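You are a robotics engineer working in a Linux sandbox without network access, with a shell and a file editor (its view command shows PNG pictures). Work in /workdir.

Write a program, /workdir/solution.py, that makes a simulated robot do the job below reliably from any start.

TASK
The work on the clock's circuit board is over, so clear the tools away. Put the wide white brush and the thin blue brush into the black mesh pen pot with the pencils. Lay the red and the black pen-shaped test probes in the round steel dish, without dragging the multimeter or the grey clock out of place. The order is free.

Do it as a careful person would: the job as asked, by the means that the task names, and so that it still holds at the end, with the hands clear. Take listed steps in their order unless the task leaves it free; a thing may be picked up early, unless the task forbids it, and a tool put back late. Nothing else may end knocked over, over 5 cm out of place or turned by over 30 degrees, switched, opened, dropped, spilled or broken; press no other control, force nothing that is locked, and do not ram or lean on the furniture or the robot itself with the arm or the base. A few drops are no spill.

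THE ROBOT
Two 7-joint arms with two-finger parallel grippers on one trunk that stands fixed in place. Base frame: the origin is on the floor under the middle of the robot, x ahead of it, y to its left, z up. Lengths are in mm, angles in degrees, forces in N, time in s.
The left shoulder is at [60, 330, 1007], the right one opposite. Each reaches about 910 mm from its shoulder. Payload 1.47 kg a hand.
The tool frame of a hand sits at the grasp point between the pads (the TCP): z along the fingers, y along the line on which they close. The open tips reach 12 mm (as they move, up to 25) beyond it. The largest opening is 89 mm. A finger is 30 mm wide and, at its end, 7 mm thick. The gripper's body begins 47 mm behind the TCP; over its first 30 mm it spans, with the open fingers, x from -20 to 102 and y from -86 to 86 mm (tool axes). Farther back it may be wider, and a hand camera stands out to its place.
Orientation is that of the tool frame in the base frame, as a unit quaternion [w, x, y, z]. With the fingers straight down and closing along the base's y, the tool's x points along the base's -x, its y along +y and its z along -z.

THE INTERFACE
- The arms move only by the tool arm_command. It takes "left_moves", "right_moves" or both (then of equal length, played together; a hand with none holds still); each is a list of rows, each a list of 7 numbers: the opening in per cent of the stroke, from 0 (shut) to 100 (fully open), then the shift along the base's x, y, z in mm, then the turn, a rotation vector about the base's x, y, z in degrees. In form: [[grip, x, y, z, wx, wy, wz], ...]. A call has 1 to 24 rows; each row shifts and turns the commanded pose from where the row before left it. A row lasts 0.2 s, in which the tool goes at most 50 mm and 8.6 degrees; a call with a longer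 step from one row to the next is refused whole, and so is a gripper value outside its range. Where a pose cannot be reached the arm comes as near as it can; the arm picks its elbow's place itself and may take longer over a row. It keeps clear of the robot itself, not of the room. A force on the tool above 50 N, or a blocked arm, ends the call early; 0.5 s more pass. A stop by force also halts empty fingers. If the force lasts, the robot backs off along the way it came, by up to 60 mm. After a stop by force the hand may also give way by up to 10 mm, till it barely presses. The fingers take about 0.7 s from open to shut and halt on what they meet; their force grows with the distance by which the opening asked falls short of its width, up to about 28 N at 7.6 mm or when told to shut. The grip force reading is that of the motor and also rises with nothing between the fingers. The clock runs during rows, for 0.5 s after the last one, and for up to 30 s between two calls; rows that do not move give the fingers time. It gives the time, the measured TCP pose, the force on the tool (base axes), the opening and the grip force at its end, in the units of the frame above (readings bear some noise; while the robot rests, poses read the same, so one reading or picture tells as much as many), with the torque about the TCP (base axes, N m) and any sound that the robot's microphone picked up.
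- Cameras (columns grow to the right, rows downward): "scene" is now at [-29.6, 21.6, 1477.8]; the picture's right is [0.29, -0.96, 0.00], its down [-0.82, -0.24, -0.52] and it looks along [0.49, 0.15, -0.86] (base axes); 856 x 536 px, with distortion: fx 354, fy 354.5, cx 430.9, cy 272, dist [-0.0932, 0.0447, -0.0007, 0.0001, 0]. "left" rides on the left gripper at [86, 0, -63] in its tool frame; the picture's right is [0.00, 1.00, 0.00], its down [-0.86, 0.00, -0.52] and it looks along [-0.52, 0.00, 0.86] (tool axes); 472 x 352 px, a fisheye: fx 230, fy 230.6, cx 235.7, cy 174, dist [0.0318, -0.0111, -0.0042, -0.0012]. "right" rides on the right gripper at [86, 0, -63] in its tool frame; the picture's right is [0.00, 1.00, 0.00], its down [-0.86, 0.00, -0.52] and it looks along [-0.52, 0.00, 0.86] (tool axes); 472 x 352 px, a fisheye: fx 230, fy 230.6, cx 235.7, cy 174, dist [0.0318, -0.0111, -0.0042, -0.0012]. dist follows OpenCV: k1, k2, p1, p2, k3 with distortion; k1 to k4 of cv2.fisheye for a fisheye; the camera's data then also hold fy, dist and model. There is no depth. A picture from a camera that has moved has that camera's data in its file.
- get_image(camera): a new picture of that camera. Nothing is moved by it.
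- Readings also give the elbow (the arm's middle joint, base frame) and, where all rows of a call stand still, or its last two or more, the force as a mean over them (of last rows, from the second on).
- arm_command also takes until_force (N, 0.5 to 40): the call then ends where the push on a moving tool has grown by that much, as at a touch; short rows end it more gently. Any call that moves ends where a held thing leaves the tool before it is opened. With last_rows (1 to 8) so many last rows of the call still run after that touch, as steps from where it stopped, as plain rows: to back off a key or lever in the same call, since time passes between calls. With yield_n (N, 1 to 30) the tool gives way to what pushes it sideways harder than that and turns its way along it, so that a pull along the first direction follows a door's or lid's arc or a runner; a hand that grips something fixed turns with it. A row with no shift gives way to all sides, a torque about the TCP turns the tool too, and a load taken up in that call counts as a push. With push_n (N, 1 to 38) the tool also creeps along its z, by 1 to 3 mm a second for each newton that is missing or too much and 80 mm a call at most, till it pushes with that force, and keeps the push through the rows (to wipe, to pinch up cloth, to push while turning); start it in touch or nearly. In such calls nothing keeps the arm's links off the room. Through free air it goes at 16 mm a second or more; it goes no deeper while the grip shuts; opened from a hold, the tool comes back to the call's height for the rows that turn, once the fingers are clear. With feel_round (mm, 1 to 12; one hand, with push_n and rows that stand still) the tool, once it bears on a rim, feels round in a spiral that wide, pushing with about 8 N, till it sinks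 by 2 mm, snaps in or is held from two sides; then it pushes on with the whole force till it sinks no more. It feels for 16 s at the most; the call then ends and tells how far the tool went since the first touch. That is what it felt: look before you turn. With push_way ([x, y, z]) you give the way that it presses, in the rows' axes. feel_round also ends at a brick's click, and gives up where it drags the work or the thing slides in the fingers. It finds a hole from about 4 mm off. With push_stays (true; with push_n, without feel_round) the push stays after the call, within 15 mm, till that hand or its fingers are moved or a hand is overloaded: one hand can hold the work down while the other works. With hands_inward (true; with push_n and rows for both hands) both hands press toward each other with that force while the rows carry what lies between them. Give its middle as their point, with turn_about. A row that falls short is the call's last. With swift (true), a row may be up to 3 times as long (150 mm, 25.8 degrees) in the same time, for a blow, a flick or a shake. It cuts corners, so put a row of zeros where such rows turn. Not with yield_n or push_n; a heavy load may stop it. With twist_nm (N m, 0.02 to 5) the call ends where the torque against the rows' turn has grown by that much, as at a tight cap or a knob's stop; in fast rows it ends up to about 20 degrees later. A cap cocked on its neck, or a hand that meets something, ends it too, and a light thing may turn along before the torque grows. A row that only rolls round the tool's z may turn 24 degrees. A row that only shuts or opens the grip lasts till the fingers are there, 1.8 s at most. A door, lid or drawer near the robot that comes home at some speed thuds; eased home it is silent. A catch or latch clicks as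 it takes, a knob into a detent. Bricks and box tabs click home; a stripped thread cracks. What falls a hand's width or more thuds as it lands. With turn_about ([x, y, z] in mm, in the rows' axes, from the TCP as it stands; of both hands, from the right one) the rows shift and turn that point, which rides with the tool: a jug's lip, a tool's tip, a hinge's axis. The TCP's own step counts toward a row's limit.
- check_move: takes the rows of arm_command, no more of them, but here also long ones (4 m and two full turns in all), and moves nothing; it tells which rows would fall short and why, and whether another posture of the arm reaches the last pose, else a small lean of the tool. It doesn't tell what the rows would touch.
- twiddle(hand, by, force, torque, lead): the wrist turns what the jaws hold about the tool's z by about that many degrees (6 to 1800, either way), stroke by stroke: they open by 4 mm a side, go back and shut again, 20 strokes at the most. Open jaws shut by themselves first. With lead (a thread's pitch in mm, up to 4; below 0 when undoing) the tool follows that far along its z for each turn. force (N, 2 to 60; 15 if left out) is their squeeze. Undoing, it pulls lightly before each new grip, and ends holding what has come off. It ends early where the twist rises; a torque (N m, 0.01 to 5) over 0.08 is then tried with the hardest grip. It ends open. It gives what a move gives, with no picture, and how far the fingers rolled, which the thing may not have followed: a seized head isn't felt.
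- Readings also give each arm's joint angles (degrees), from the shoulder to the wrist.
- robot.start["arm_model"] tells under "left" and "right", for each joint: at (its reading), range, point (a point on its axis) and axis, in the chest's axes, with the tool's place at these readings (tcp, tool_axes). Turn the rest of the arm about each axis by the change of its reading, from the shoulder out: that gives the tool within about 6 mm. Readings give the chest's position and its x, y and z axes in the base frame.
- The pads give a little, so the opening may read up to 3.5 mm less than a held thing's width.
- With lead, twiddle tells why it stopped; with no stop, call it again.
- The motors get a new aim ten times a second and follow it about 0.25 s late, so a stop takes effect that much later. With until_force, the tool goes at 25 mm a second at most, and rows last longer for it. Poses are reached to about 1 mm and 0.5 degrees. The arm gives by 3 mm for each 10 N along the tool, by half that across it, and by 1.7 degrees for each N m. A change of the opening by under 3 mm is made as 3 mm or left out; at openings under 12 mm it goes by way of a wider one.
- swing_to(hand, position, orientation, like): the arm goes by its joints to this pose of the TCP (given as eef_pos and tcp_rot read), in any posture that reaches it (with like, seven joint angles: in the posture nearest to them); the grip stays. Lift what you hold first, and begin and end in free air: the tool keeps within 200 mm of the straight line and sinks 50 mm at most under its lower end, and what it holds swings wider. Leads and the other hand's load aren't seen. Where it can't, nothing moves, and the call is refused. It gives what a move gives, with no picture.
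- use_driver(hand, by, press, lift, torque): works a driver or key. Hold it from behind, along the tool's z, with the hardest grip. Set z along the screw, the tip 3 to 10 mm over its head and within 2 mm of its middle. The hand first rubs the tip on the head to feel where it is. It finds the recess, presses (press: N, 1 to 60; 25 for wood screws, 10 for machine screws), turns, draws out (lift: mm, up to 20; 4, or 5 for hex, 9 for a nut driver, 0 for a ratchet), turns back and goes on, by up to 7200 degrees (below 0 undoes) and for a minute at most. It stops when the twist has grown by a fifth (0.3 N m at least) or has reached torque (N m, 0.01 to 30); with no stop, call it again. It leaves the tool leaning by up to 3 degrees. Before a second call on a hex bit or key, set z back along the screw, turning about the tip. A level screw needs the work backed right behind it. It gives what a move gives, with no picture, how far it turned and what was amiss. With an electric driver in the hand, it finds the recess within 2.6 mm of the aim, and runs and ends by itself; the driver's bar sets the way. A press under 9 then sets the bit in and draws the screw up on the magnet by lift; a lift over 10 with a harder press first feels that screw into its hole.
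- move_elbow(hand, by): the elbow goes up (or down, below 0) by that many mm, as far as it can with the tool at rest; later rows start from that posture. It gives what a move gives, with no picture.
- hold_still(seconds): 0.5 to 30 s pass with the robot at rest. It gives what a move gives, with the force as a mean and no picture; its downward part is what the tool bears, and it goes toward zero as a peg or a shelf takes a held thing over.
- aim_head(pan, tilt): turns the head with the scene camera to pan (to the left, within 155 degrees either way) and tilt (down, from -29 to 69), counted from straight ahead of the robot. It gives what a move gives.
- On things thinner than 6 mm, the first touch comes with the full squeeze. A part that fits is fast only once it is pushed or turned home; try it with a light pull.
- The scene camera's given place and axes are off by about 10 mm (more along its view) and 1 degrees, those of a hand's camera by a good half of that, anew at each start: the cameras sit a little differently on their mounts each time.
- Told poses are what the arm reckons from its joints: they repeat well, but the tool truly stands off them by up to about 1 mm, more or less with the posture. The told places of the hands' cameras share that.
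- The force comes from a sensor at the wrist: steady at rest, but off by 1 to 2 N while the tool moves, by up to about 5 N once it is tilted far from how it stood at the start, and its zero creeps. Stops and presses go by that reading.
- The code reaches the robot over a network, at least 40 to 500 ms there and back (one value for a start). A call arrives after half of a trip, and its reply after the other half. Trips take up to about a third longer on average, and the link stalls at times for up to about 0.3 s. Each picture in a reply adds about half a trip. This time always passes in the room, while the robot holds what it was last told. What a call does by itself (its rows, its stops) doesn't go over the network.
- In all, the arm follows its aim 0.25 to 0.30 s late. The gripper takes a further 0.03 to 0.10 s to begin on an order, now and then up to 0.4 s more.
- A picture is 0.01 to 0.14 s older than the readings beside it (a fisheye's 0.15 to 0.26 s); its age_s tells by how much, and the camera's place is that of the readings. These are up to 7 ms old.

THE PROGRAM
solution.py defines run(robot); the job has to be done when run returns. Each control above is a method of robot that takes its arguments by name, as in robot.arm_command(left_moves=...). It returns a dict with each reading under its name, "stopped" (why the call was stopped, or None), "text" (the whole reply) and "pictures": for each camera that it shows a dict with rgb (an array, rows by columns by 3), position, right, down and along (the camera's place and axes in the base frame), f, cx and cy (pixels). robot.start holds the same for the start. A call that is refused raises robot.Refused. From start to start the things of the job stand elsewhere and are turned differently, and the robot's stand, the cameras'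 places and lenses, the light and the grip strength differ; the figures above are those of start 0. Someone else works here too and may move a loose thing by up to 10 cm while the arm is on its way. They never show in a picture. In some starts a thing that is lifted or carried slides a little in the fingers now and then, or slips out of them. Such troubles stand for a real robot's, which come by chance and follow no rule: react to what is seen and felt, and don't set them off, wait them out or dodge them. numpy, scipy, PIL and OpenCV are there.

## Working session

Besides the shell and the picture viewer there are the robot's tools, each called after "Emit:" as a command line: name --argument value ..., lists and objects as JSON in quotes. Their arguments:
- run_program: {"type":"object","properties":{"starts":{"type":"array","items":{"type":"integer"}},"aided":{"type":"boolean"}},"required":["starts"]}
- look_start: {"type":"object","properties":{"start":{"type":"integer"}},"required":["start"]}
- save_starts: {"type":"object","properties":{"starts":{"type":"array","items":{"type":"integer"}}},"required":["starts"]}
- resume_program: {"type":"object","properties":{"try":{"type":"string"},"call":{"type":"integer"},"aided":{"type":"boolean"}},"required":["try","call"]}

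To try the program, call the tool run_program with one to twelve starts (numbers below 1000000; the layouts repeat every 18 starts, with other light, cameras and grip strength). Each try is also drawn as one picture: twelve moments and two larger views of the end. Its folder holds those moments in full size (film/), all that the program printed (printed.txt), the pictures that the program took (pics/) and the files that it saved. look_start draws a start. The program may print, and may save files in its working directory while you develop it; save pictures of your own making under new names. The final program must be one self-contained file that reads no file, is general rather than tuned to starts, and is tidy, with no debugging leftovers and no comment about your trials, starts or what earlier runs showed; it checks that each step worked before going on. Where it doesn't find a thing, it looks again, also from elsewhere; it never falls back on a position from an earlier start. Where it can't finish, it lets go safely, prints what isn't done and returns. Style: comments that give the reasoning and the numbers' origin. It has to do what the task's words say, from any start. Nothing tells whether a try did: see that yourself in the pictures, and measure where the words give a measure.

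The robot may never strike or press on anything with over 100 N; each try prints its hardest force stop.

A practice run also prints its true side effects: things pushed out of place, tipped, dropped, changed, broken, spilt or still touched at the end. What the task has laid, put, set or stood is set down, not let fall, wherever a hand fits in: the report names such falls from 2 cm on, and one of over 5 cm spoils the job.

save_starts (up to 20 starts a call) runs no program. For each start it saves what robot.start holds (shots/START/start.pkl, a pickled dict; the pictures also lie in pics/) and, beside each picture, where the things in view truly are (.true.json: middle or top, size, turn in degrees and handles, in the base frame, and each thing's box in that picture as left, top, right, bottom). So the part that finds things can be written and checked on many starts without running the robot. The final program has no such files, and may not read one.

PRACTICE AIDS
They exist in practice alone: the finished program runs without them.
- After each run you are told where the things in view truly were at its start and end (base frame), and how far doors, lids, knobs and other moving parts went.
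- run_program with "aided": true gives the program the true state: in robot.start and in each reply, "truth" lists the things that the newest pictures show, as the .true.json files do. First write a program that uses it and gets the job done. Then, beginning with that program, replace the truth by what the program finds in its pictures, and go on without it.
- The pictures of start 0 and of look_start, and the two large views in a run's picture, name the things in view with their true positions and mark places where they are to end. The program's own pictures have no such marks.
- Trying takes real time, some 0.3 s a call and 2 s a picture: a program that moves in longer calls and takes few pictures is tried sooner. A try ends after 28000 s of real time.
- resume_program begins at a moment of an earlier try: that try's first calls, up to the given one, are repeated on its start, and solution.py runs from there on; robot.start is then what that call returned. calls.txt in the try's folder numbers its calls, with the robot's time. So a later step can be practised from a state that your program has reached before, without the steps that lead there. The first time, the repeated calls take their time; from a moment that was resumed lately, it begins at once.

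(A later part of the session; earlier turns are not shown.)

View /workdir/runs/032_start122/film.png

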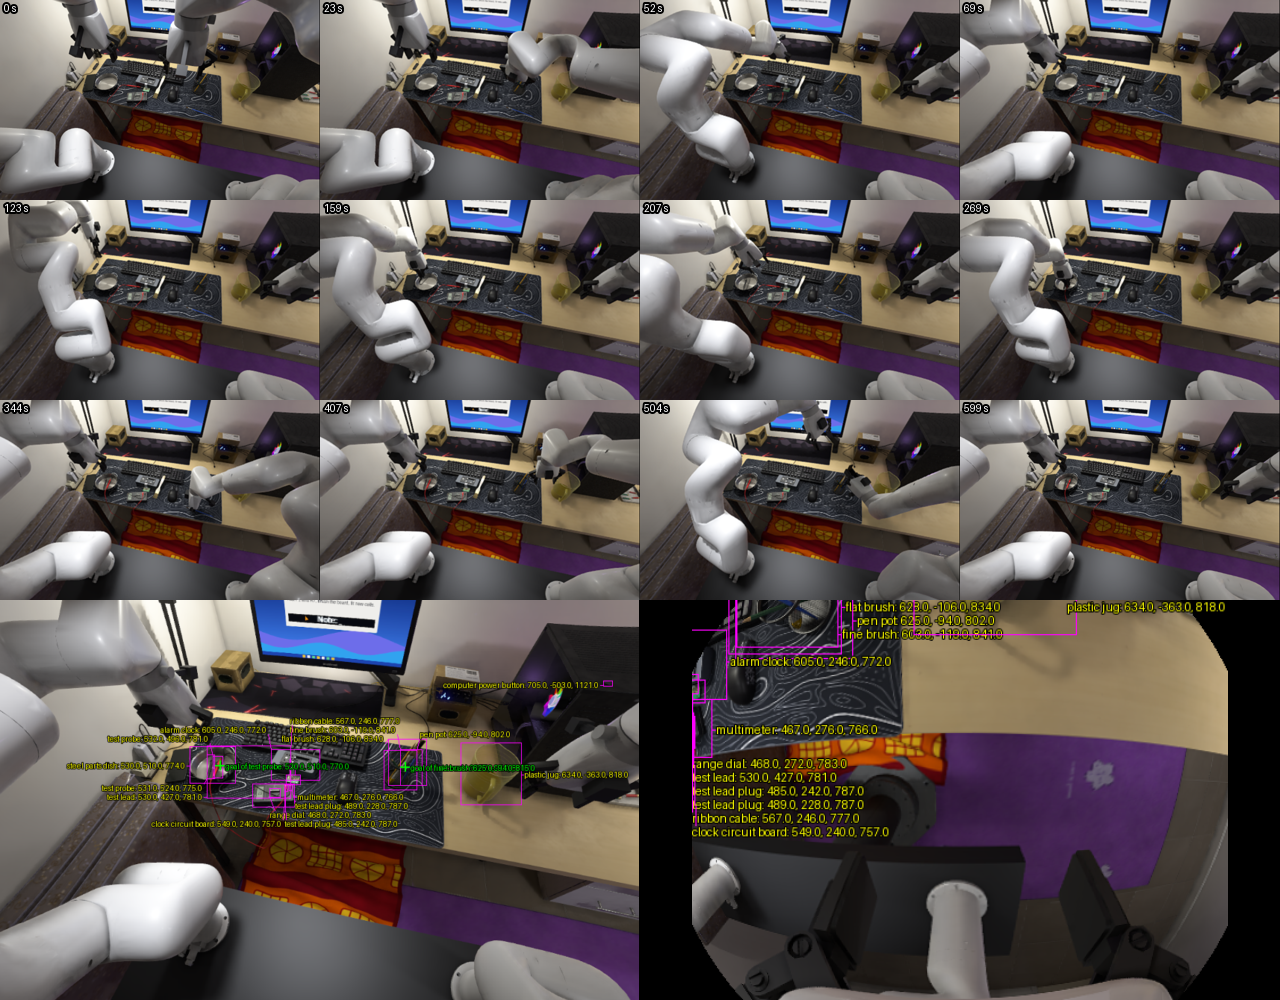

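Emit:
run_program --starts '[112,113,114,115,116,117,118,119,120,123,124,125]'

```text
start 112: the program ran to its end; ended at 513 s after 257 calls; force stops 0; side effects: none; picture: runs/033_start112/film.png
truly, at the start (base frame, mm): flat brush middle [679.0, 156.0, 774.0], turned 171.0 degrees; pen pot middle [582.0, -135.0, 802.0], turned 93.0 degrees; fine brush middle [639.0, -35.0, 756.0], turned 0.0 degrees; test probe middle [657.0, 321.0, 759.0], turned -88.0 degrees; steel parts dish middle [630.0, 510.0, 774.0], turned -90.0 degrees; test probe middle [706.0, 400.0, 759.0], turned -90.0 degrees; multimeter middle [569.0, 346.0, 766.0], turned 180.0 degrees; alarm clock middle [705.0, 246.0, 772.0], turned -95.0 degrees; short pencil middle [577.0, -123.0, 823.0], turned 93.0 degrees; short pencil middle [587.0, -147.0, 823.0], turned 93.0 degrees; test lead plug middle [561.0, 384.0, 787.0], turned 180.0 degrees; range dial middle [569.0, 350.0, 783.0], turned to 135.0 degrees (shut 0.0, open 270.0); test lead plug middle [561.0, 398.0, 787.0], turned 180.0 degrees
truly, at the end (base frame, mm): flat brush middle [554.0, -132.0, 840.0], turned 128.0 degrees; pen pot middle [583.0, -135.0, 802.0], turned 93.0 degrees; fine brush middle [574.0, -121.0, 827.0], turned 95.0 degrees; test probe middle [636.0, 495.0, 776.0], turned 4.0 degrees; steel parts dish middle [630.0, 510.0, 774.0], turned -90.0 degrees; test probe middle [634.0, 525.0, 776.0], turned -3.0 degrees; multimeter middle [569.0, 346.0, 766.0], turned 180.0 degrees; alarm clock middle [705.0, 246.0, 772.0], turned -95.0 degrees; test lead plug middle [561.0, 398.0, 787.0], turned 180.0 degrees; test lead plug middle [561.0, 384.0, 787.0], turned 180.0 degrees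; range dial middle [569.0, 350.0, 783.0], turned to 135.0 degrees (shut 0.0, open 270.0); short pencil middle [588.0, -147.0, 823.0], turned 93.0 degrees; short pencil middle [580.0, -124.0, 822.0], turned 101.0 degrees; test lead middle [520.0, 429.0, 704.0]; test lead middle [646.0, 493.0, 779.0]; ribbon cable middle [667.0, 246.0, 777.0], its own corners [[664.0, 254.0, 762.0], [664.0, 237.0, 762.0], [677.0, 237.0, 788.0], [678.0, 254.0, 788.0]], 53% lying open
truly, parts that move: range dial turns from 0 (shut) to 270 (open) degrees: 135 at the start, 135 to 135 on the way, 135 at the end; menu mouse button slides from 0 (shut) to 1 (open) mm: -0 at the start, -0 to -0 on the way, -0 at the end; main mouse button slides from 0 (shut) to 1 (open) mm: -0 at the start, -0 to -0 on the way, -0 at the end; keypad enter key slides from 0 (shut) to 4 (open) mm: -0 at the start, -0 to -0 on the way, -0 at the end; keypad period key slides from 0 (shut) to 4 (open) mm: -0 at the start, -0 to -0 on the way, -0 at the end; keypad three key slides from 0 (shut) to 4 (open) mm: -0 at the start, -0 to -0 on the way, -0 at the end; scroll wheel turns from 0 (shut) to 360 (open) degrees: -0 at the start, -0 to -0 on the way, -0 at the end; keypad plus key slides from 0 (shut) to 4 (open) mm: -0 at the start, -0 to -0 on the way, -0 at the end

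start 113: the program ran to its end; ended at 497 s after 258 calls; force stops 0; side effects: none; picture: runs/033_start113/film.png
truly, at the start (base frame, mm): flat brush middle [629.0, 156.0, 774.0], turned 171.0 degrees; pen pot middle [530.0, -116.0, 802.0], turned -169.0 degrees; fine brush middle [624.0, -205.0, 756.0], turned -8.0 degrees; test probe middle [583.0, 361.0, 760.0], turned 97.0 degrees; steel parts dish middle [580.0, 510.0, 774.0], turned -90.0 degrees; test probe middle [755.0, 530.0, 758.0], turned -174.0 degrees; multimeter middle [510.0, 316.0, 766.0], turned -1.0 degrees; alarm clock middle [655.0, 246.0, 772.0], turned -95.0 degrees; short pencil middle [519.0, -123.0, 823.0], turned -169.0 degrees; short pencil middle [541.0, -110.0, 823.0], turned -169.0 degrees; range dial middle [510.0, 312.0, 783.0], turned to 135.0 degrees (shut 0.0, open 270.0); test lead plug middle [518.0, 278.0, 787.0], turned -1.0 degrees; test lead plug middle [517.0, 264.0, 787.0], turned -1.0 degrees; test lead middle [662.0, 411.0, 762.0]; ribbon cable middle [617.0, 246.0, 777.0], its own corners [[614.0, 254.0, 762.0], [614.0, 237.0, 762.0], [627.0, 237.0, 788.0], [628.0, 254.0, 788.0]], 53% lying open; alt key middle [719.0, 397.0, 782.0], slid to -0.0 (shut 0.0, open 4.0)
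truly, at the end (base frame, mm): flat brush middle [546.0, -112.0, 835.0], turned 50.0 degrees; pen pot middle [530.0, -116.0, 802.0], turned -169.0 degrees; fine brush middle [543.0, -109.0, 826.0], turned 35.0 degrees; test probe middle [580.0, 485.0, 781.0], turned 7.0 degrees; steel parts dish middle [580.0, 510.0, 774.0], turned -90.0 degrees; test probe middle [586.0, 523.0, 776.0], turned -4.0 degrees; multimeter middle [510.0, 316.0, 766.0], turned -1.0 degrees; alarm clock middle [655.0, 246.0, 772.0], turned -95.0 degrees; range dial middle [510.0, 312.0, 783.0], turned to 135.0 degrees (shut 0.0, open 270.0); test lead plug middle [518.0, 278.0, 787.0], turned -1.0 degrees; test lead plug middle [517.0, 264.0, 787.0], turned -1.0 degrees; test lead middle [561.0, 417.0, 766.0]; short pencil middle [518.0, -112.0, 822.0], turned -146.0 degrees; short pencil middle [535.0, -100.0, 823.0], turned 174.0 degrees; ribbon cable middle [617.0, 246.0, 777.0], its own corners [[614.0, 254.0, 762.0], [614.0, 237.0, 762.0], [627.0, 237.0, 788.0], [628.0, 254.0, 788.0]], 53% lying open; computer power button middle [755.0, -503.0, 1121.0], slid to -0.0 (shut 0.0, open 2.0)
truly, parts that move: range dial turns from 0 (shut) to 270 (open) degrees: 135 at the start, 135 to 135 on the way, 135 at the end; alt key slides from 0 (shut) to 4 (open) mm: -0 at the start, -0 to -0 on the way, -0 at the end; menu mouse button slides from 0 (shut) to 1 (open) mm: -0 at the start, -0 to -0 on the way, -0 at the end; main mouse button slides from 0 (shut) to 1 (open) mm: -0 at the start, -0 to -0 on the way, -0 at the end; keypad enter key slides from 0 (shut) to 4 (open) mm: -0 at the start, -0 to -0 on the way, -0 at the end; scroll wheel turns from 0 (shut) to 360 (open) degrees: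 -0 at the start, -0 to -0 on the way, -0 at the end; keypad plus key slides from 0 (shut) to 4 (open) mm: -0 at the start, -0 to -0 on the way, -0 at the end; keypad period key slides from 0 (shut) to 4 (open) mm: -0 at the start, -0 to -0 on the way, -0 at the end

start 114: the program ran to its end; ended at 467 s after 253 calls; force stops 0; side effects: none; picture: runs/033_start114/film.png
truly, at the start (base frame, mm): flat brush middle [679.0, 156.0, 774.0], turned 171.0 degrees; pen pot middle [668.0, -188.0, 802.0], turned -170.0 degrees; fine brush middle [631.0, -25.0, 756.0], turned -6.0 degrees; test probe middle [657.0, 321.0, 759.0], turned -88.0 degrees; steel parts dish middle [630.0, 510.0, 774.0], turned -90.0 degrees; test probe middle [707.0, 400.0, 758.0], turned -90.0 degrees; multimeter middle [568.0, 313.0, 766.0], turned -12.0 degrees; alarm clock middle [705.0, 246.0, 772.0], turned -95.0 degrees; range dial middle [567.0, 309.0, 783.0], turned to 135.0 degrees (shut 0.0, open 270.0); test lead plug middle [568.0, 274.0, 787.0], turned -12.0 degrees; test lead plug middle [565.0, 260.0, 787.0], turned -12.0 degrees; test lead middle [618.0, 400.0, 757.0]; ribbon cable middle [667.0, 246.0, 777.0], its own corners [[664.0, 254.0, 762.0], [664.0, 237.0, 762.0], [677.0, 237.0, 788.0], [678.0, 254.0, 788.0]], 53% lying open; test lead middle [523.0, 384.0, 682.0]; clock circuit board middle [649.0, 239.0, 757.0], turned -90.0 degrees; sys key middle [770.0, 420.0, 782.0], slid to -0.0 (shut 0.0, open 4.0)
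truly, at the end (base frame, mm): flat brush middle [669.0, -217.0, 846.0], turned -94.0 degrees; pen pot middle [668.0, -188.0, 802.0], turned -170.0 degrees; fine brush middle [670.0, -157.0, 840.0], turned 78.0 degrees; test probe middle [639.0, 485.0, 780.0], turned 15.0 degrees; steel parts dish middle [630.0, 510.0, 774.0], turned -90.0 degrees; test probe middle [626.0, 521.0, 778.0], turned 14.0 degrees; multimeter middle [568.0, 313.0, 766.0], turned -12.0 degrees; alarm clock middle [705.0, 246.0, 772.0], turned -95.0 degrees; range dial middle [567.0, 309.0, 783.0], turned to 135.0 degrees (shut 0.0, open 270.0); test lead middle [549.0, 431.0, 756.0]; test lead plug middle [568.0, 274.0, 787.0], turned -12.0 degrees; test lead plug middle [565.0, 260.0, 787.0], turned -12.0 degrees; short pencil middle [657.0, -194.0, 823.0], turned -170.0 degrees; short pencil middle [679.0, -182.0, 823.0], turned -170.0 degrees; test lead middle [503.0, 367.0, 657.0]; ribbon cable middle [667.0, 246.0, 777.0], its own corners [[664.0, 254.0, 762.0], [664.0, 237.0, 762.0], [677.0, 237.0, 788.0], [678.0, 254.0, 788.0]], 53% lying open
truly, parts that move: range dial turns from 0 (shut) to 270 (open) degrees: 135 at the start, 135 to 135 on the way, 135 at the end; sys key slides from 0 (shut) to 4 (open) mm: -0 at the start, -0 to -0 on the way, -0 at the end; menu mouse button slides from 0 (shut) to 1 (open) mm: -0 at the start, -0 to -0 on the way, -0 at the end; main mouse button slides from 0 (shut) to 1 (open) mm: -0 at the start, -0 to -0 on the way, -0 at the end; keypad enter key slides from 0 (shut) to 4 (open) mm: -0 at the start, -0 to -0 on the way, -0 at the end; keypad period key slides from 0 (shut) to 4 (open) mm: -0 at the start, -0 to -0 on the way, -0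 at the end; scroll wheel turns from 0 (shut) to 360 (open) degrees: -0 at the start, -0 to -0 on the way, -0 at the end; keypad plus key slides from 0 (shut) to 4 (open) mm: -0 at the start, -0 to -0 on the way, -0 at the end

start 115: the program ran to its end; ended at 609 s after 260 calls; force stops 0; side effects: none; picture: runs/033_start115/film.png
truly, at the start (base frame, mm): flat brush middle [579.0, 106.0, 774.0], turned 171.0 degrees; pen pot middle [456.0, -245.0, 802.0], turned 48.0 degrees; fine brush middle [621.0, -137.0, 756.0], turned -77.0 degrees; test probe middle [557.0, 271.0, 759.0], turned -88.0 degrees; steel parts dish middle [530.0, 460.0, 774.0], turned -90.0 degrees; test probe middle [606.0, 350.0, 759.0], turned -90.0 degrees; multimeter middle [471.0, 302.0, 766.0], turned -18.0 degrees; alarm clock middle [605.0, 196.0, 772.0], turned -95.0 degrees; test lead plug middle [463.0, 250.0, 787.0], turned -18.0 degrees; test lead plug middle [467.0, 263.0, 787.0], turned -18.0 degrees; range dial middle [470.0, 298.0, 783.0], turned to 135.0 degrees (shut 0.0, open 270.0); ribbon cable middle [567.0, 196.0, 777.0], its own corners [[564.0, 204.0, 762.0], [564.0, 187.0, 762.0], [577.0, 187.0, 788.0], [578.0, 204.0, 788.0]], 53% lying open; test lead middle [452.0, 267.0, 722.0]; short pencil middle [461.0, -233.0, 823.0], turned 48.0 degrees; clock circuit board middle [549.0, 189.0, 757.0], turned -90.0 degrees; short pencil middle [451.0, -257.0, 823.0], turned 48.0 degrees
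truly, at the end (base frame, mm): flat brush middle [462.0, -229.0, 835.0], turned 31.0 degrees; pen pot middle [456.0, -245.0, 802.0], turned 48.0 degrees; fine brush middle [475.0, -248.0, 828.0], turned 33.0 degrees; test probe middle [539.0, 447.0, 776.0], turned 26.0 degrees; steel parts dish middle [530.0, 460.0, 774.0], turned -90.0 degrees; test probe middle [530.0, 474.0, 774.0], turned 25.0 degrees; multimeter middle [471.0, 302.0, 766.0], turned -18.0 degrees; alarm clock middle [605.0, 196.0, 772.0], turned -95.0 degrees; short pencil middle [452.0, -258.0, 822.0], turned 33.0 degrees; short pencil middle [465.0, -236.0, 822.0], turned 46.0 degrees; range dial middle [470.0, 298.0, 783.0], turned to 135.0 degrees (shut 0.0, open 270.0); test lead plug middle [467.0, 263.0, 787.0], turned -18.0 degrees; test lead plug middle [463.0, 250.0, 787.0], turned -18.0 degrees; test lead middle [432.0, 271.0, 732.0]; plastic jug middle [634.0, -413.0, 818.0], turned -10.0 degrees; phone middle [523.0, 599.0, 758.0], turned -70.0 degrees
truly, parts that move: range dial turns from 0 (shut) to 270 (open) degrees: 135 at the start, 135 to 135 on the way, 135 at the end; menu mouse button slides from 0 (shut) to 1 (open) mm: -0 at the start, -0 to -0 on the way, -0 at the end; keypad enter key slides from 0 (shut) to 4 (open) mm: -0 at the start, -0 to -0 on the way, -0 at the end; main mouse button slides from 0 (shut) to 1 (open) mm: -0 at the start, -0 to -0 on the way, -0 at the end; keypad period key slides from 0 (shut) to 4 (open) mm: -0 at the start, -0 to -0 on the way, -0 at the end; keypad three key slides from 0 (shut) to 4 (open) mm: -0 at the start, -0 to -0 on the way, -0 at the end; scroll wheel turns from 0 (shut) to 360 (open) degrees: -0 at the start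, -0 to -0 on the way, -0 at the end; keypad plus key slides from 0 (shut) to 4 (open) mm: -0 at the start, -0 to -0 on the way, -0 at the end

start 116: the program ran to its end; ended at 1251 s after 581 calls; force stops 0; side effects: none; picture: runs/033_start116/film.png
truly, at the start (base frame, mm): flat brush middle [629.0, 106.0, 774.0], turned 171.0 degrees; pen pot middle [535.0, -195.0, 802.0], turned -12.0 degrees; fine brush middle [467.0, -143.0, 756.0], turned 89.0 degrees; test probe middle [607.0, 271.0, 759.0], turned -88.0 degrees; steel parts dish middle [580.0, 460.0, 774.0], turned -90.0 degrees; test probe middle [744.0, 452.0, 758.0], turned -179.0 degrees; multimeter middle [510.0, 299.0, 766.0], turned -50.0 degrees; alarm clock middle [655.0, 196.0, 772.0], turned -95.0 degrees; test lead plug middle [476.0, 259.0, 787.0], turned -50.0 degrees; test lead plug middle [486.0, 268.0, 787.0], turned -50.0 degrees; range dial middle [507.0, 296.0, 783.0], turned to 135.0 degrees (shut 0.0, open 270.0); test lead middle [516.0, 335.0, 749.0]; short pencil middle [522.0, -197.0, 823.0], turned -12.0 degrees; short pencil middle [548.0, -193.0, 823.0], turned -12.0 degrees; ribbon cable middle [617.0, 196.0, 777.0], its own corners [[614.0, 204.0, 762.0], [614.0, 187.0, 762.0], [627.0, 187.0, 788.0], [628.0, 204.0, 788.0]], 53% lying open; clock circuit board middle [599.0, 189.0, 757.0], turned -90.0 degrees
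truly, at the end (base frame, mm): flat brush middle [528.0, -219.0, 846.0], turned 79.0 degrees; pen pot middle [535.0, -195.0, 802.0], turned -12.0 degrees; fine brush middle [547.0, -206.0, 827.0], turned -13.0 degrees; test probe middle [584.0, 433.0, 783.0], turned 24.0 degrees; steel parts dish middle [580.0, 460.0, 774.0], turned -90.0 degrees; test probe middle [569.0, 477.0, 777.0], turned 45.0 degrees; multimeter middle [510.0, 299.0, 766.0], turned -50.0 degrees; alarm clock middle [655.0, 196.0, 772.0], turned -95.0 degrees; short pencil middle [523.0, -194.0, 822.0], turned -14.0 degrees; test lead plug middle [486.0, 268.0, 787.0], turned -50.0 degrees; test lead plug middle [476.0, 259.0, 787.0], turned -50.0 degrees; range dial middle [507.0, 296.0, 783.0], turned to 135.0 degrees (shut 0.0, open 270.0); short pencil middle [548.0, -193.0, 822.0], turned -14.0 degrees; test lead middle [505.0, 335.0, 754.0]; test lead middle [559.0, 377.0, 764.0]; travel adaptor middle [499.0, 686.0, 798.0], turned -90.0 degrees
truly, parts that move: range dial turns from 0 (shut) to 270 (open) degrees: 135 at the start, 135 to 135 on the way, 135 at the end; menu mouse button slides from 0 (shut) to 1 (open) mm: -0 at the start, -0 to -0 on the way, -0 at the end; main mouse button slides from 0 (shut) to 1 (open) mm: -0 at the start, -0 to -0 on the way, -0 at the end; keypad enter key slides from 0 (shut) to 4 (open) mm: -0 at the start, -0 to -0 on the way, -0 at the end; keypad period key slides from 0 (shut) to 4 (open) mm: -0 at the start, -0 to -0 on the way, -0 at the end; keypad three key slides from 0 (shut) to 4 (open) mm: -0 at the start, -0 to -0 on the way, -0 at the end; scroll wheel turns from 0 (shut) to 360 (open) degrees: -0 at the start, -0 to -0 on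 the way, -0 at the end; keypad plus key slides from 0 (shut) to 4 (open) mm: -0 at the start, -0 to -0 on the way, -0 at the end
504 Setback: no way to put the white brush in its place.
642 Setback: no way to put the white brush in its place.
780 Setback: no way to put the white brush in its place.
921 Setback: no way to put the white brush in its place.
1062 Setback: no way to put the white brush in its place.

start 117: the program ran to its end; ended at 743 s after 380 calls; force stops 0; side effects: none; picture: runs/033_start117/film.png
truly, at the start (base frame, mm): flat brush middle [629.0, 106.0, 774.0], turned 171.0 degrees; pen pot middle [540.0, -181.0, 802.0], turned 113.0 degrees; fine brush middle [630.0, -171.0, 756.0], turned -103.0 degrees; test probe middle [607.0, 271.0, 759.0], turned -88.0 degrees; steel parts dish middle [544.0, 444.0, 774.0], turned 9.0 degrees; test probe middle [656.0, 350.0, 759.0], turned -89.0 degrees; multimeter middle [531.0, 279.0, 766.0], turned -5.0 degrees; alarm clock middle [655.0, 196.0, 772.0], turned -95.0 degrees; short pencil middle [531.0, -172.0, 823.0], turned 113.0 degrees; range dial middle [531.0, 275.0, 783.0], turned to 135.0 degrees (shut 0.0, open 270.0); test lead plug middle [536.0, 240.0, 787.0], turned -5.0 degrees; test lead plug middle [535.0, 226.0, 787.0], turned -5.0 degrees; short pencil middle [549.0, -191.0, 823.0], turned 113.0 degrees; test lead middle [509.0, 245.0, 734.0]; ribbon cable middle [617.0, 196.0, 777.0], its own corners [[614.0, 204.0, 762.0], [614.0, 187.0, 762.0], [627.0, 187.0, 788.0], [628.0, 204.0, 788.0]], 53% lying open; test lead middle [475.0, 349.0, 694.0]
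truly, at the end (base frame, mm): flat brush middle [537.0, -197.0, 836.0], turned -61.0 degrees; pen pot middle [540.0, -181.0, 802.0], turned 113.0 degrees; fine brush middle [539.0, -197.0, 827.0], turned -71.0 degrees; test probe middle [547.0, 430.0, 776.0], turned -6.0 degrees; steel parts dish middle [544.0, 444.0, 774.0], turned 9.0 degrees; test probe middle [570.0, 445.0, 785.0], turned -16.0 degrees; multimeter middle [531.0, 279.0, 766.0], turned -5.0 degrees; alarm clock middle [654.0, 195.0, 772.0], turned -95.0 degrees; short pencil middle [551.0, -189.0, 823.0], turned 110.0 degrees; short pencil middle [536.0, -169.0, 822.0], turned 113.0 degrees; range dial middle [531.0, 275.0, 783.0], turned to 135.0 degrees (shut 0.0, open 270.0); test lead plug middle [536.0, 241.0, 787.0], turned -5.0 degrees; test lead plug middle [535.0, 227.0, 787.0], turned -5.0 degrees; test lead middle [482.0, 257.0, 747.0]; test lead middle [455.0, 330.0, 674.0]; travel adaptor middle [499.0, 686.0, 798.0], turned -90.0 degrees
truly, parts that move: range dial turns from 0 (shut) to 270 (open) degrees: 135 at the start, 135 to 135 on the way, 135 at the end; menu mouse button slides from 0 (shut) to 1 (open) mm: -0 at the start, -0 to -0 on the way, -0 at the end; main mouse button slides from 0 (shut) to 1 (open) mm: -0 at the start, -0 to -0 on the way, -0 at the end; keypad enter key slides from 0 (shut) to 4 (open) mm: -0 at the start, -0 to -0 on the way, -0 at the end; keypad period key slides from 0 (shut) to 4 (open) mm: -0 at the start, -0 to -0 on the way, -0 at the end; keypad three key slides from 0 (shut) to 4 (open) mm: -0 at the start, -0 to -0 on the way, -0 at the end; scroll wheel turns from 0 (shut) to 360 (open) degrees: -0 at the start, -0 to -0 on the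 way, -0 at the end; keypad plus key slides from 0 (shut) to 4 (open) mm: -0 at the start, -0 to -0 on the way, -0 at the end
567 Setback: no way to put the white brush in its place.

start 118: the program ran to its end; ended at 624 s after 310 calls; force stops 0; side effects: none; picture: runs/033_start118/film.png
truly, at the start (base frame, mm): flat brush middle [629.0, 157.0, 774.0], turned 171.0 degrees; pen pot middle [582.0, -79.0, 802.0], turned -132.0 degrees; fine brush middle [490.0, -42.0, 756.0], turned -91.0 degrees; test probe middle [607.0, 321.0, 759.0], turned -88.0 degrees; steel parts dish middle [580.0, 510.0, 774.0], turned -90.0 degrees; test probe middle [730.0, 588.0, 759.0], turned 104.0 degrees; multimeter middle [513.0, 358.0, 769.0], turned 89.0 degrees; alarm clock middle [655.0, 246.0, 772.0], turned -95.0 degrees; range dial middle [517.0, 359.0, 786.0], turned to 135.0 degrees (shut 0.0, open 270.0); test lead plug middle [551.0, 367.0, 791.0], turned 89.0 degrees; test lead plug middle [565.0, 367.0, 791.0], turned 89.0 degrees; short pencil middle [587.0, -67.0, 823.0], turned -132.0 degrees; short pencil middle [577.0, -91.0, 823.0], turned -132.0 degrees; test lead middle [536.0, 362.0, 744.0]; test lead middle [482.0, 389.0, 700.0]; computer mouse middle [597.0, 61.0, 773.0], turned -91.0 degrees
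truly, at the end (base frame, mm): flat brush middle [597.0, -77.0, 836.0], turned 53.0 degrees; pen pot middle [582.0, -79.0, 802.0], turned -132.0 degrees; fine brush middle [572.0, -48.0, 841.0], turned 116.0 degrees; test probe middle [587.0, 488.0, 779.0], turned 14.0 degrees; steel parts dish middle [580.0, 510.0, 774.0], turned -90.0 degrees; test probe middle [565.0, 519.0, 782.0], turned 14.0 degrees; multimeter middle [513.0, 359.0, 769.0], turned 89.0 degrees; alarm clock middle [655.0, 246.0, 772.0], turned -95.0 degrees; range dial middle [517.0, 359.0, 786.0], turned to 135.0 degrees (shut 0.0, open 270.0); test lead plug middle [551.0, 367.0, 791.0], turned 89.0 degrees; test lead plug middle [565.0, 367.0, 791.0], turned 89.0 degrees; test lead middle [500.0, 359.0, 757.0]; test lead middle [461.0, 381.0, 676.0]; ribbon cable middle [617.0, 246.0, 777.0], its own corners [[614.0, 254.0, 762.0], [614.0, 237.0, 762.0], [627.0, 238.0, 788.0], [628.0, 255.0, 788.0]], 53% lying open; short pencil middle [574.0, -88.0, 822.0], turned -131.0 degrees; plastic jug middle [684.0, -363.0, 818.0], turned -10.0 degrees
truly, parts that move: range dial turns from 0 (shut) to 270 (open) degrees: 135 at the start, 135 to 135 on the way, 135 at the end; menu mouse button slides from 0 (shut) to 1 (open) mm: -0 at the start, -0 to -0 on the way, -0 at the end; main mouse button slides from 0 (shut) to 1 (open) mm: -0 at the start, -0 to -0 on the way, -0 at the end; keypad enter key slides from 0 (shut) to 4 (open) mm: -0 at the start, -0 to -0 on the way, -0 at the end; keypad period key slides from 0 (shut) to 4 (open) mm: -0 at the start, -0 to -0 on the way, -0 at the end; keypad three key slides from 0 (shut) to 4 (open) mm: -0 at the start, -0 to -0 on the way, -0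 at the end; scroll wheel turns from 0 (shut) to 360 (open) degrees: -0 at the start, -0 to -0 on the way, -0 at the end; keypad plus key slides from 0 (shut) to 4 (open) mm: -0 at the start, -0 to -0 on the way, -0 at the end
379 Setback: the blue brush is not where it was.

start 119: the program ran to its end; ended at 496 s after 254 calls; force stops 0; side effects: none; picture: runs/033_start119/film.png
truly, at the start (base frame, mm): flat brush middle [679.0, 106.0, 774.0], turned 171.0 degrees; pen pot middle [656.0, -258.0, 802.0], turned 115.0 degrees; fine brush middle [559.0, -131.0, 756.0], turned -20.0 degrees; test probe middle [657.0, 271.0, 759.0], turned -88.0 degrees; steel parts dish middle [630.0, 460.0, 774.0], turned -90.0 degrees; test probe middle [703.0, 350.0, 758.0], turned -90.0 degrees; multimeter middle [540.0, 284.0, 768.0], turned 158.0 degrees; alarm clock middle [705.0, 196.0, 772.0], turned -95.0 degrees; range dial middle [542.0, 289.0, 785.0], turned to 135.0 degrees (shut 0.0, open 270.0); test lead plug middle [546.0, 323.0, 788.0], turned 158.0 degrees; test lead plug middle [552.0, 336.0, 788.0], turned 158.0 degrees; test lead middle [533.0, 325.0, 710.0]; ribbon cable middle [667.0, 196.0, 777.0], its own corners [[664.0, 204.0, 762.0], [664.0, 187.0, 762.0], [677.0, 187.0, 788.0], [678.0, 204.0, 788.0]], 53% lying open; clock circuit board middle [649.0, 189.0, 757.0], turned -90.0 degrees; computer mouse middle [647.0, 11.0, 773.0], turned -91.0 degrees; short pencil middle [647.0, -249.0, 823.0], turned 115.0 degrees
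truly, at the end (base frame, mm): flat brush middle [656.0, -239.0, 835.0], turned 129.0 degrees; pen pot middle [656.0, -258.0, 802.0], turned 115.0 degrees; fine brush middle [652.0, -277.0, 828.0], turned -59.0 degrees; test probe middle [638.0, 446.0, 776.0], turned 15.0 degrees; steel parts dish middle [630.0, 460.0, 774.0], turned -90.0 degrees; test probe middle [630.0, 473.0, 776.0], turned 16.0 degrees; multimeter middle [540.0, 284.0, 768.0], turned 158.0 degrees; alarm clock middle [705.0, 196.0, 772.0], turned -95.0 degrees; test lead plug middle [546.0, 323.0, 788.0], turned 158.0 degrees; test lead plug middle [552.0, 336.0, 788.0], turned 158.0 degrees; range dial middle [542.0, 289.0, 785.0], turned to 135.0 degrees (shut 0.0, open 270.0); test lead middle [594.0, 431.0, 773.0]; short pencil middle [645.0, -251.0, 822.0], turned 94.0 degrees; short pencil middle [661.0, -270.0, 822.0], turned 122.0 degrees; test lead middle [513.0, 322.0, 690.0]; travel adaptor middle [549.0, 686.0, 798.0], turned -90.0 degrees
truly, parts that move: range dial turns from 0 (shut) to 270 (open) degrees: 135 at the start, 135 to 135 on the way, 135 at the end; menu mouse button slides from 0 (shut) to 1 (open) mm: -0 at the start, -0 to -0 on the way, -0 at the end; main mouse button slides from 0 (shut) to 1 (open) mm: -0 at the start, -0 to -0 on the way, -0 at the end; keypad enter key slides from 0 (shut) to 4 (open) mm: -0 at the start, -0 to -0 on the way, -0 at the end; keypad period key slides from 0 (shut) to 4 (open) mm: -0 at the start, -0 to -0 on the way, -0 at the end; keypad three key slides from 0 (shut) to 4 (open) mm: -0 at the start, -0 to -0 on the way, -0 at the end; scroll wheel turns from 0 (shut) to 360 (open) degrees: -0 at the start, -0 to -0 on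 the way, -0 at the end; keypad zero key slides from 0 (shut) to 4 (open) mm: -0 at the start, -0 to -0 on the way, -0 at the end

start 120: the program ran to its end; ended at 581 s after 291 calls; force stops 0; side effects: none; picture: runs/033_start120/film.png
truly, at the start (base frame, mm): flat brush middle [629.0, 106.0, 774.0], turned 171.0 degrees; pen pot middle [529.0, -192.0, 802.0], turned 15.0 degrees; fine brush middle [574.0, -112.0, 756.0], turned 180.0 degrees; test probe middle [607.0, 271.0, 759.0], turned -88.0 degrees; steel parts dish middle [580.0, 460.0, 774.0], turned -90.0 degrees; test probe middle [767.0, 501.0, 759.0], turned 53.0 degrees; multimeter middle [512.0, 270.0, 766.0], turned -20.0 degrees; alarm clock middle [655.0, 196.0, 772.0], turned -95.0 degrees; short pencil middle [518.0, -199.0, 823.0], turned 15.0 degrees; short pencil middle [540.0, -185.0, 823.0], turned 15.0 degrees; test lead plug middle [507.0, 231.0, 787.0], turned -20.0 degrees; range dial middle [511.0, 266.0, 783.0], turned to 135.0 degrees (shut 0.0, open 270.0); test lead plug middle [503.0, 218.0, 787.0], turned -20.0 degrees; test lead middle [578.0, 340.0, 755.0]; computer mouse middle [597.0, 11.0, 773.0], turned -91.0 degrees; ribbon cable middle [617.0, 196.0, 777.0], its own corners [[614.0, 204.0, 762.0], [614.0, 187.0, 762.0], [627.0, 187.0, 788.0], [628.0, 204.0, 788.0]], 53% lying open
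truly, at the end (base frame, mm): flat brush middle [533.0, -216.0, 839.0], turned -134.0 degrees; pen pot middle [529.0, -192.0, 802.0], turned 15.0 degrees; fine brush middle [522.0, -210.0, 829.0], turned -101.0 degrees; test probe middle [582.0, 446.0, 780.0], turned 16.0 degrees; steel parts dish middle [580.0, 460.0, 774.0], turned -90.0 degrees; test probe middle [580.0, 475.0, 775.0], turned 16.0 degrees; multimeter middle [512.0, 270.0, 766.0], turned -20.0 degrees; alarm clock middle [655.0, 196.0, 772.0], turned -95.0 degrees; short pencil middle [519.0, -193.0, 821.0], turned 15.0 degrees; short pencil middle [538.0, -182.0, 822.0], turned 11.0 degrees; range dial middle [511.0, 266.0, 783.0], turned to 135.0 degrees (shut 0.0, open 270.0); test lead plug middle [507.0, 231.0, 787.0], turned -20.0 degrees; test lead plug middle [502.0, 218.0, 787.0], turned -20.0 degrees; test lead middle [470.0, 347.0, 722.0]; travel adaptor middle [499.0, 686.0, 798.0], turned -90.0 degrees; phone charger middle [547.0, 689.0, 818.0], turned -90.0 degrees
truly, parts that move: range dial turns from 0 (shut) to 270 (open) degrees: 135 at the start, 135 to 135 on the way, 135 at the end; menu mouse button slides from 0 (shut) to 1 (open) mm: -0 at the start, -0 to -0 on the way, -0 at the end; main mouse button slides from 0 (shut) to 1 (open) mm: -0 at the start, -0 to -0 on the way, -0 at the end; keypad enter key slides from 0 (shut) to 4 (open) mm: -0 at the start, -0 to -0 on the way, -0 at the end; keypad period key slides from 0 (shut) to 4 (open) mm: -0 at the start, -0 to -0 on the way, -0 at the end; keypad three key slides from 0 (shut) to 4 (open) mm: -0 at the start, -0 to -0 on the way, -0 at the end; scroll wheel turns from 0 (shut) to 360 (open) degrees: -0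 at the start, -0 to -0 on the way, -0 at the end; keypad plus key slides from 0 (shut) to 4 (open) mm: -0 at the start, -0 to -0 on the way, -0 at the end

start 123: the program ran to its end; ended at 564 s after 291 calls; force stops 0; side effects: none; picture: runs/033_start123/film.png
truly, at the start (base frame, mm): flat brush middle [579.0, 106.0, 774.0], turned 171.0 degrees; pen pot middle [486.0, -175.0, 802.0], turned -73.0 degrees; fine brush middle [538.0, -77.0, 756.0], turned 178.0 degrees; test probe middle [557.0, 271.0, 759.0], turned -88.0 degrees; steel parts dish middle [530.0, 460.0, 774.0], turned -90.0 degrees; test probe middle [735.0, 510.0, 758.0], turned -61.0 degrees; multimeter middle [434.0, 269.0, 766.0], turned 178.0 degrees; alarm clock middle [605.0, 196.0, 772.0], turned -95.0 degrees; test lead plug middle [428.0, 321.0, 787.0], turned 178.0 degrees; test lead plug middle [427.0, 307.0, 787.0], turned 178.0 degrees; range dial middle [434.0, 273.0, 783.0], turned to 135.0 degrees (shut 0.0, open 270.0); short pencil middle [478.0, -165.0, 823.0], turned -73.0 degrees; short pencil middle [494.0, -185.0, 823.0], turned -73.0 degrees; test lead middle [586.0, 429.0, 764.0]; ribbon cable middle [567.0, 196.0, 777.0], its own corners [[564.0, 204.0, 762.0], [564.0, 187.0, 762.0], [577.0, 187.0, 788.0], [578.0, 204.0, 788.0]], 53% lying open; test lead middle [425.0, 366.0, 693.0]
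truly, at the end (base frame, mm): flat brush middle [458.0, -179.0, 841.0], turned -130.0 degrees; pen pot middle [486.0, -175.0, 802.0], turned -73.0 degrees; fine brush middle [479.0, -190.0, 826.0], turned -91.0 degrees; test probe middle [533.0, 448.0, 777.0], turned 16.0 degrees; steel parts dish middle [530.0, 460.0, 774.0], turned -90.0 degrees; test probe middle [527.0, 474.0, 777.0], turned 15.0 degrees; multimeter middle [434.0, 269.0, 766.0], turned 178.0 degrees; alarm clock middle [605.0, 196.0, 772.0], turned -95.0 degrees; test lead plug middle [428.0, 321.0, 787.0], turned 178.0 degrees; test lead plug middle [427.0, 307.0, 787.0], turned 178.0 degrees; range dial middle [434.0, 273.0, 783.0], turned to 135.0 degrees (shut 0.0, open 270.0); short pencil middle [496.0, -185.0, 823.0], turned -78.0 degrees; short pencil middle [483.0, -163.0, 822.0], turned -75.0 degrees; test lead middle [524.0, 405.0, 767.0]; test lead middle [414.0, 370.0, 695.0]; plastic jug middle [634.0, -413.0, 818.0], turned -10.0 degrees
truly, parts that move: range dial turns from 0 (shut) to 270 (open) degrees: 135 at the start, 135 to 135 on the way, 135 at the end; menu mouse button slides from 0 (shut) to 1 (open) mm: -0 at the start, -0 to -0 on the way, -0 at the end; keypad enter key slides from 0 (shut) to 4 (open) mm: -0 at the start, -0 to -0 on the way, -0 at the end; main mouse button slides from 0 (shut) to 1 (open) mm: -0 at the start, -0 to -0 on the way, -0 at the end; keypad period key slides from 0 (shut) to 4 (open) mm: -0 at the start, -0 to -0 on the way, -0 at the end; keypad three key slides from 0 (shut) to 4 (open) mm: -0 at the start, -0 to -0 on the way, -0 at the end; scroll wheel turns from 0 (shut) to 360 (open) degrees: -0 at the start, -0 to -0 on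 the way, -0 at the end; keypad plus key slides from 0 (shut) to 4 (open) mm: -0 at the start, -0 to -0 on the way, -0 at the end

start 124: the program ran to its end; ended at 524 s after 254 calls; force stops 0; side effects: none; picture: runs/033_start124/film.png
truly, at the start (base frame, mm): flat brush middle [629.0, 106.0, 774.0], turned 171.0 degrees; pen pot middle [585.0, -133.0, 802.0], turned 60.0 degrees; fine brush middle [480.0, -176.0, 756.0], turned -87.0 degrees; test probe middle [607.0, 271.0, 759.0], turned -88.0 degrees; steel parts dish middle [580.0, 460.0, 774.0], turned -90.0 degrees; test probe middle [656.0, 350.0, 759.0], turned -89.0 degrees; multimeter middle [511.0, 303.0, 766.0], turned 16.0 degrees; alarm clock middle [655.0, 196.0, 772.0], turned -95.0 degrees; range dial middle [512.0, 299.0, 783.0], turned to 135.0 degrees (shut 0.0, open 270.0); short pencil middle [587.0, -120.0, 823.0], turned 60.0 degrees; test lead plug middle [530.0, 269.0, 787.0], turned 16.0 degrees; short pencil middle [583.0, -146.0, 823.0], turned 60.0 degrees; test lead plug middle [534.0, 255.0, 787.0], turned 16.0 degrees; computer mouse middle [597.0, 11.0, 773.0], turned -91.0 degrees; menu mouse button middle [635.0, -6.0, 775.0], slid to -0.0 (shut 0.0, open 1.0); test lead middle [506.0, 266.0, 726.0]
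truly, at the end (base frame, mm): flat brush middle [586.0, -152.0, 835.0], turned -130.0 degrees; pen pot middle [586.0, -133.0, 802.0], turned 60.0 degrees; fine brush middle [577.0, -103.0, 840.0], turned 104.0 degrees; test probe middle [586.0, 447.0, 776.0], turned 16.0 degrees; steel parts dish middle [580.0, 460.0, 774.0], turned -90.0 degrees; test probe middle [578.0, 475.0, 775.0], turned 25.0 degrees; multimeter middle [511.0, 303.0, 766.0], turned 16.0 degrees; alarm clock middle [655.0, 196.0, 772.0], turned -95.0 degrees; range dial middle [512.0, 299.0, 783.0], turned to 135.0 degrees (shut 0.0, open 270.0); test lead plug middle [530.0, 269.0, 787.0], turned 16.0 degrees; test lead plug middle [534.0, 255.0, 787.0], turned 16.0 degrees; test lead middle [487.0, 271.0, 734.0]; short pencil middle [579.0, -143.0, 822.0], turned 81.0 degrees; short pencil middle [586.0, -119.0, 823.0], turned 54.0 degrees; travel adaptor middle [499.0, 686.0, 798.0], turned -90.0 degrees; plastic jug middle [684.0, -413.0, 818.0], turned -10.0 degrees
truly, parts that move: range dial turns from 0 (shut) to 270 (open) degrees: 135 at the start, 135 to 135 on the way, 135 at the end; menu mouse button slides from 0 (shut) to 1 (open) mm: -0 at the start, -0 to -0 on the way, -0 at the end; main mouse button slides from 0 (shut) to 1 (open) mm: -0 at the start, -0 to -0 on the way, -0 at the end; keypad enter key slides from 0 (shut) to 4 (open) mm: -0 at the start, -0 to -0 on the way, -0 at the end; keypad period key slides from 0 (shut) to 4 (open) mm: -0 at the start, -0 to -0 on the way, -0 at the end; keypad three key slides from 0 (shut) to 4 (open) mm: -0 at the start, -0 to -0 on the way, -0 at the end; scroll wheel turns from 0 (shut) to 360 (open) degrees: -0 at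 the start, -0 to -0 on the way, -0 at the end; keypad plus key slides from 0 (shut) to 4 (open) mm: -0 at the start, -0 to -0 on the way, -0 at the end

start 125: the program ran to its end; ended at 568 s after 289 calls; force stops 0; side effects: none; picture: runs/033_start125/film.png
truly, at the start (base frame, mm): flat brush middle [629.0, 106.0, 774.0], turned 171.0 degrees; pen pot middle [600.0, -217.0, 802.0], turned -143.0 degrees; fine brush middle [506.0, -189.0, 756.0], turned -81.0 degrees; test probe middle [607.0, 271.0, 759.0], turned -88.0 degrees; steel parts dish middle [580.0, 460.0, 774.0], turned -90.0 degrees; test probe middle [656.0, 350.0, 759.0], turned -89.0 degrees; multimeter middle [531.0, 279.0, 766.0], turned -5.0 degrees; alarm clock middle [655.0, 196.0, 772.0], turned -95.0 degrees; range dial middle [531.0, 275.0, 783.0], turned to 135.0 degrees (shut 0.0, open 270.0); test lead plug middle [536.0, 240.0, 787.0], turned -5.0 degrees; test lead plug middle [535.0, 226.0, 787.0], turned -5.0 degrees; short pencil middle [607.0, -206.0, 823.0], turned -143.0 degrees; short pencil middle [593.0, -228.0, 823.0], turned -143.0 degrees; test lead middle [509.0, 245.0, 734.0]; ribbon cable middle [617.0, 196.0, 777.0], its own corners [[614.0, 204.0, 762.0], [614.0, 187.0, 762.0], [627.0, 187.0, 788.0], [628.0, 204.0, 788.0]], 53% lying open; clock circuit board middle [599.0, 189.0, 757.0], turned -90.0 degrees
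truly, at the end (base frame, mm): flat brush middle [597.0, -189.0, 845.0], turned 92.0 degrees; pen pot middle [600.0, -217.0, 802.0], turned -143.0 degrees; fine brush middle [620.0, -193.0, 839.0], turned 5.0 degrees; test probe middle [589.0, 448.0, 777.0], turned 25.0 degrees; steel parts dish middle [580.0, 460.0, 774.0], turned -90.0 degrees; test probe middle [580.0, 474.0, 774.0], turned 24.0 degrees; multimeter middle [531.0, 279.0, 766.0], turned -5.0 degrees; alarm clock middle [655.0, 196.0, 772.0], turned -95.0 degrees; range dial middle [531.0, 275.0, 783.0], turned to 135.0 degrees (shut 0.0, open 270.0); short pencil middle [593.0, -228.0, 822.0], turned -147.0 degrees; test lead plug middle [536.0, 240.0, 787.0], turned -5.0 degrees; short pencil middle [609.0, -209.0, 822.0], turned -137.0 degrees; test lead plug middle [535.0, 226.0, 787.0], turned -5.0 degrees; test lead middle [486.0, 250.0, 742.0]; travel adaptor middle [499.0, 686.0, 798.0], turned -90.0 degrees; test lead middle [456.0, 332.0, 667.0]
truly, parts that move: range dial turns from 0 (shut) to 270 (open) degrees: 135 at the start, 135 to 135 on the way, 135 at the end; menu mouse button slides from 0 (shut) to 1 (open) mm: -0 at the start, -0 to -0 on the way, -0 at the end; main mouse button slides from 0 (shut) to 1 (open) mm: -0 at the start, -0 to -0 on the way, -0 at the end; keypad enter key slides from 0 (shut) to 4 (open) mm: -0 at the start, -0 to -0 on the way, -0 at the end; keypad period key slides from 0 (shut) to 4 (open) mm: -0 at the start, -0 to -0 on the way, -0 at the end; keypad three key slides from 0 (shut) to 4 (open) mm: -0 at the start, -0 to -0 on the way, -0 at the end; scroll wheel turns from 0 (shut) to 360 (open) degrees: -0 at the start, -0 to -0 on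 the way, -0 at the end; keypad plus key slides from 0 (shut) to 4 (open) mm: -0 at the start, -0 to -0 on the way, -0 at the end
```

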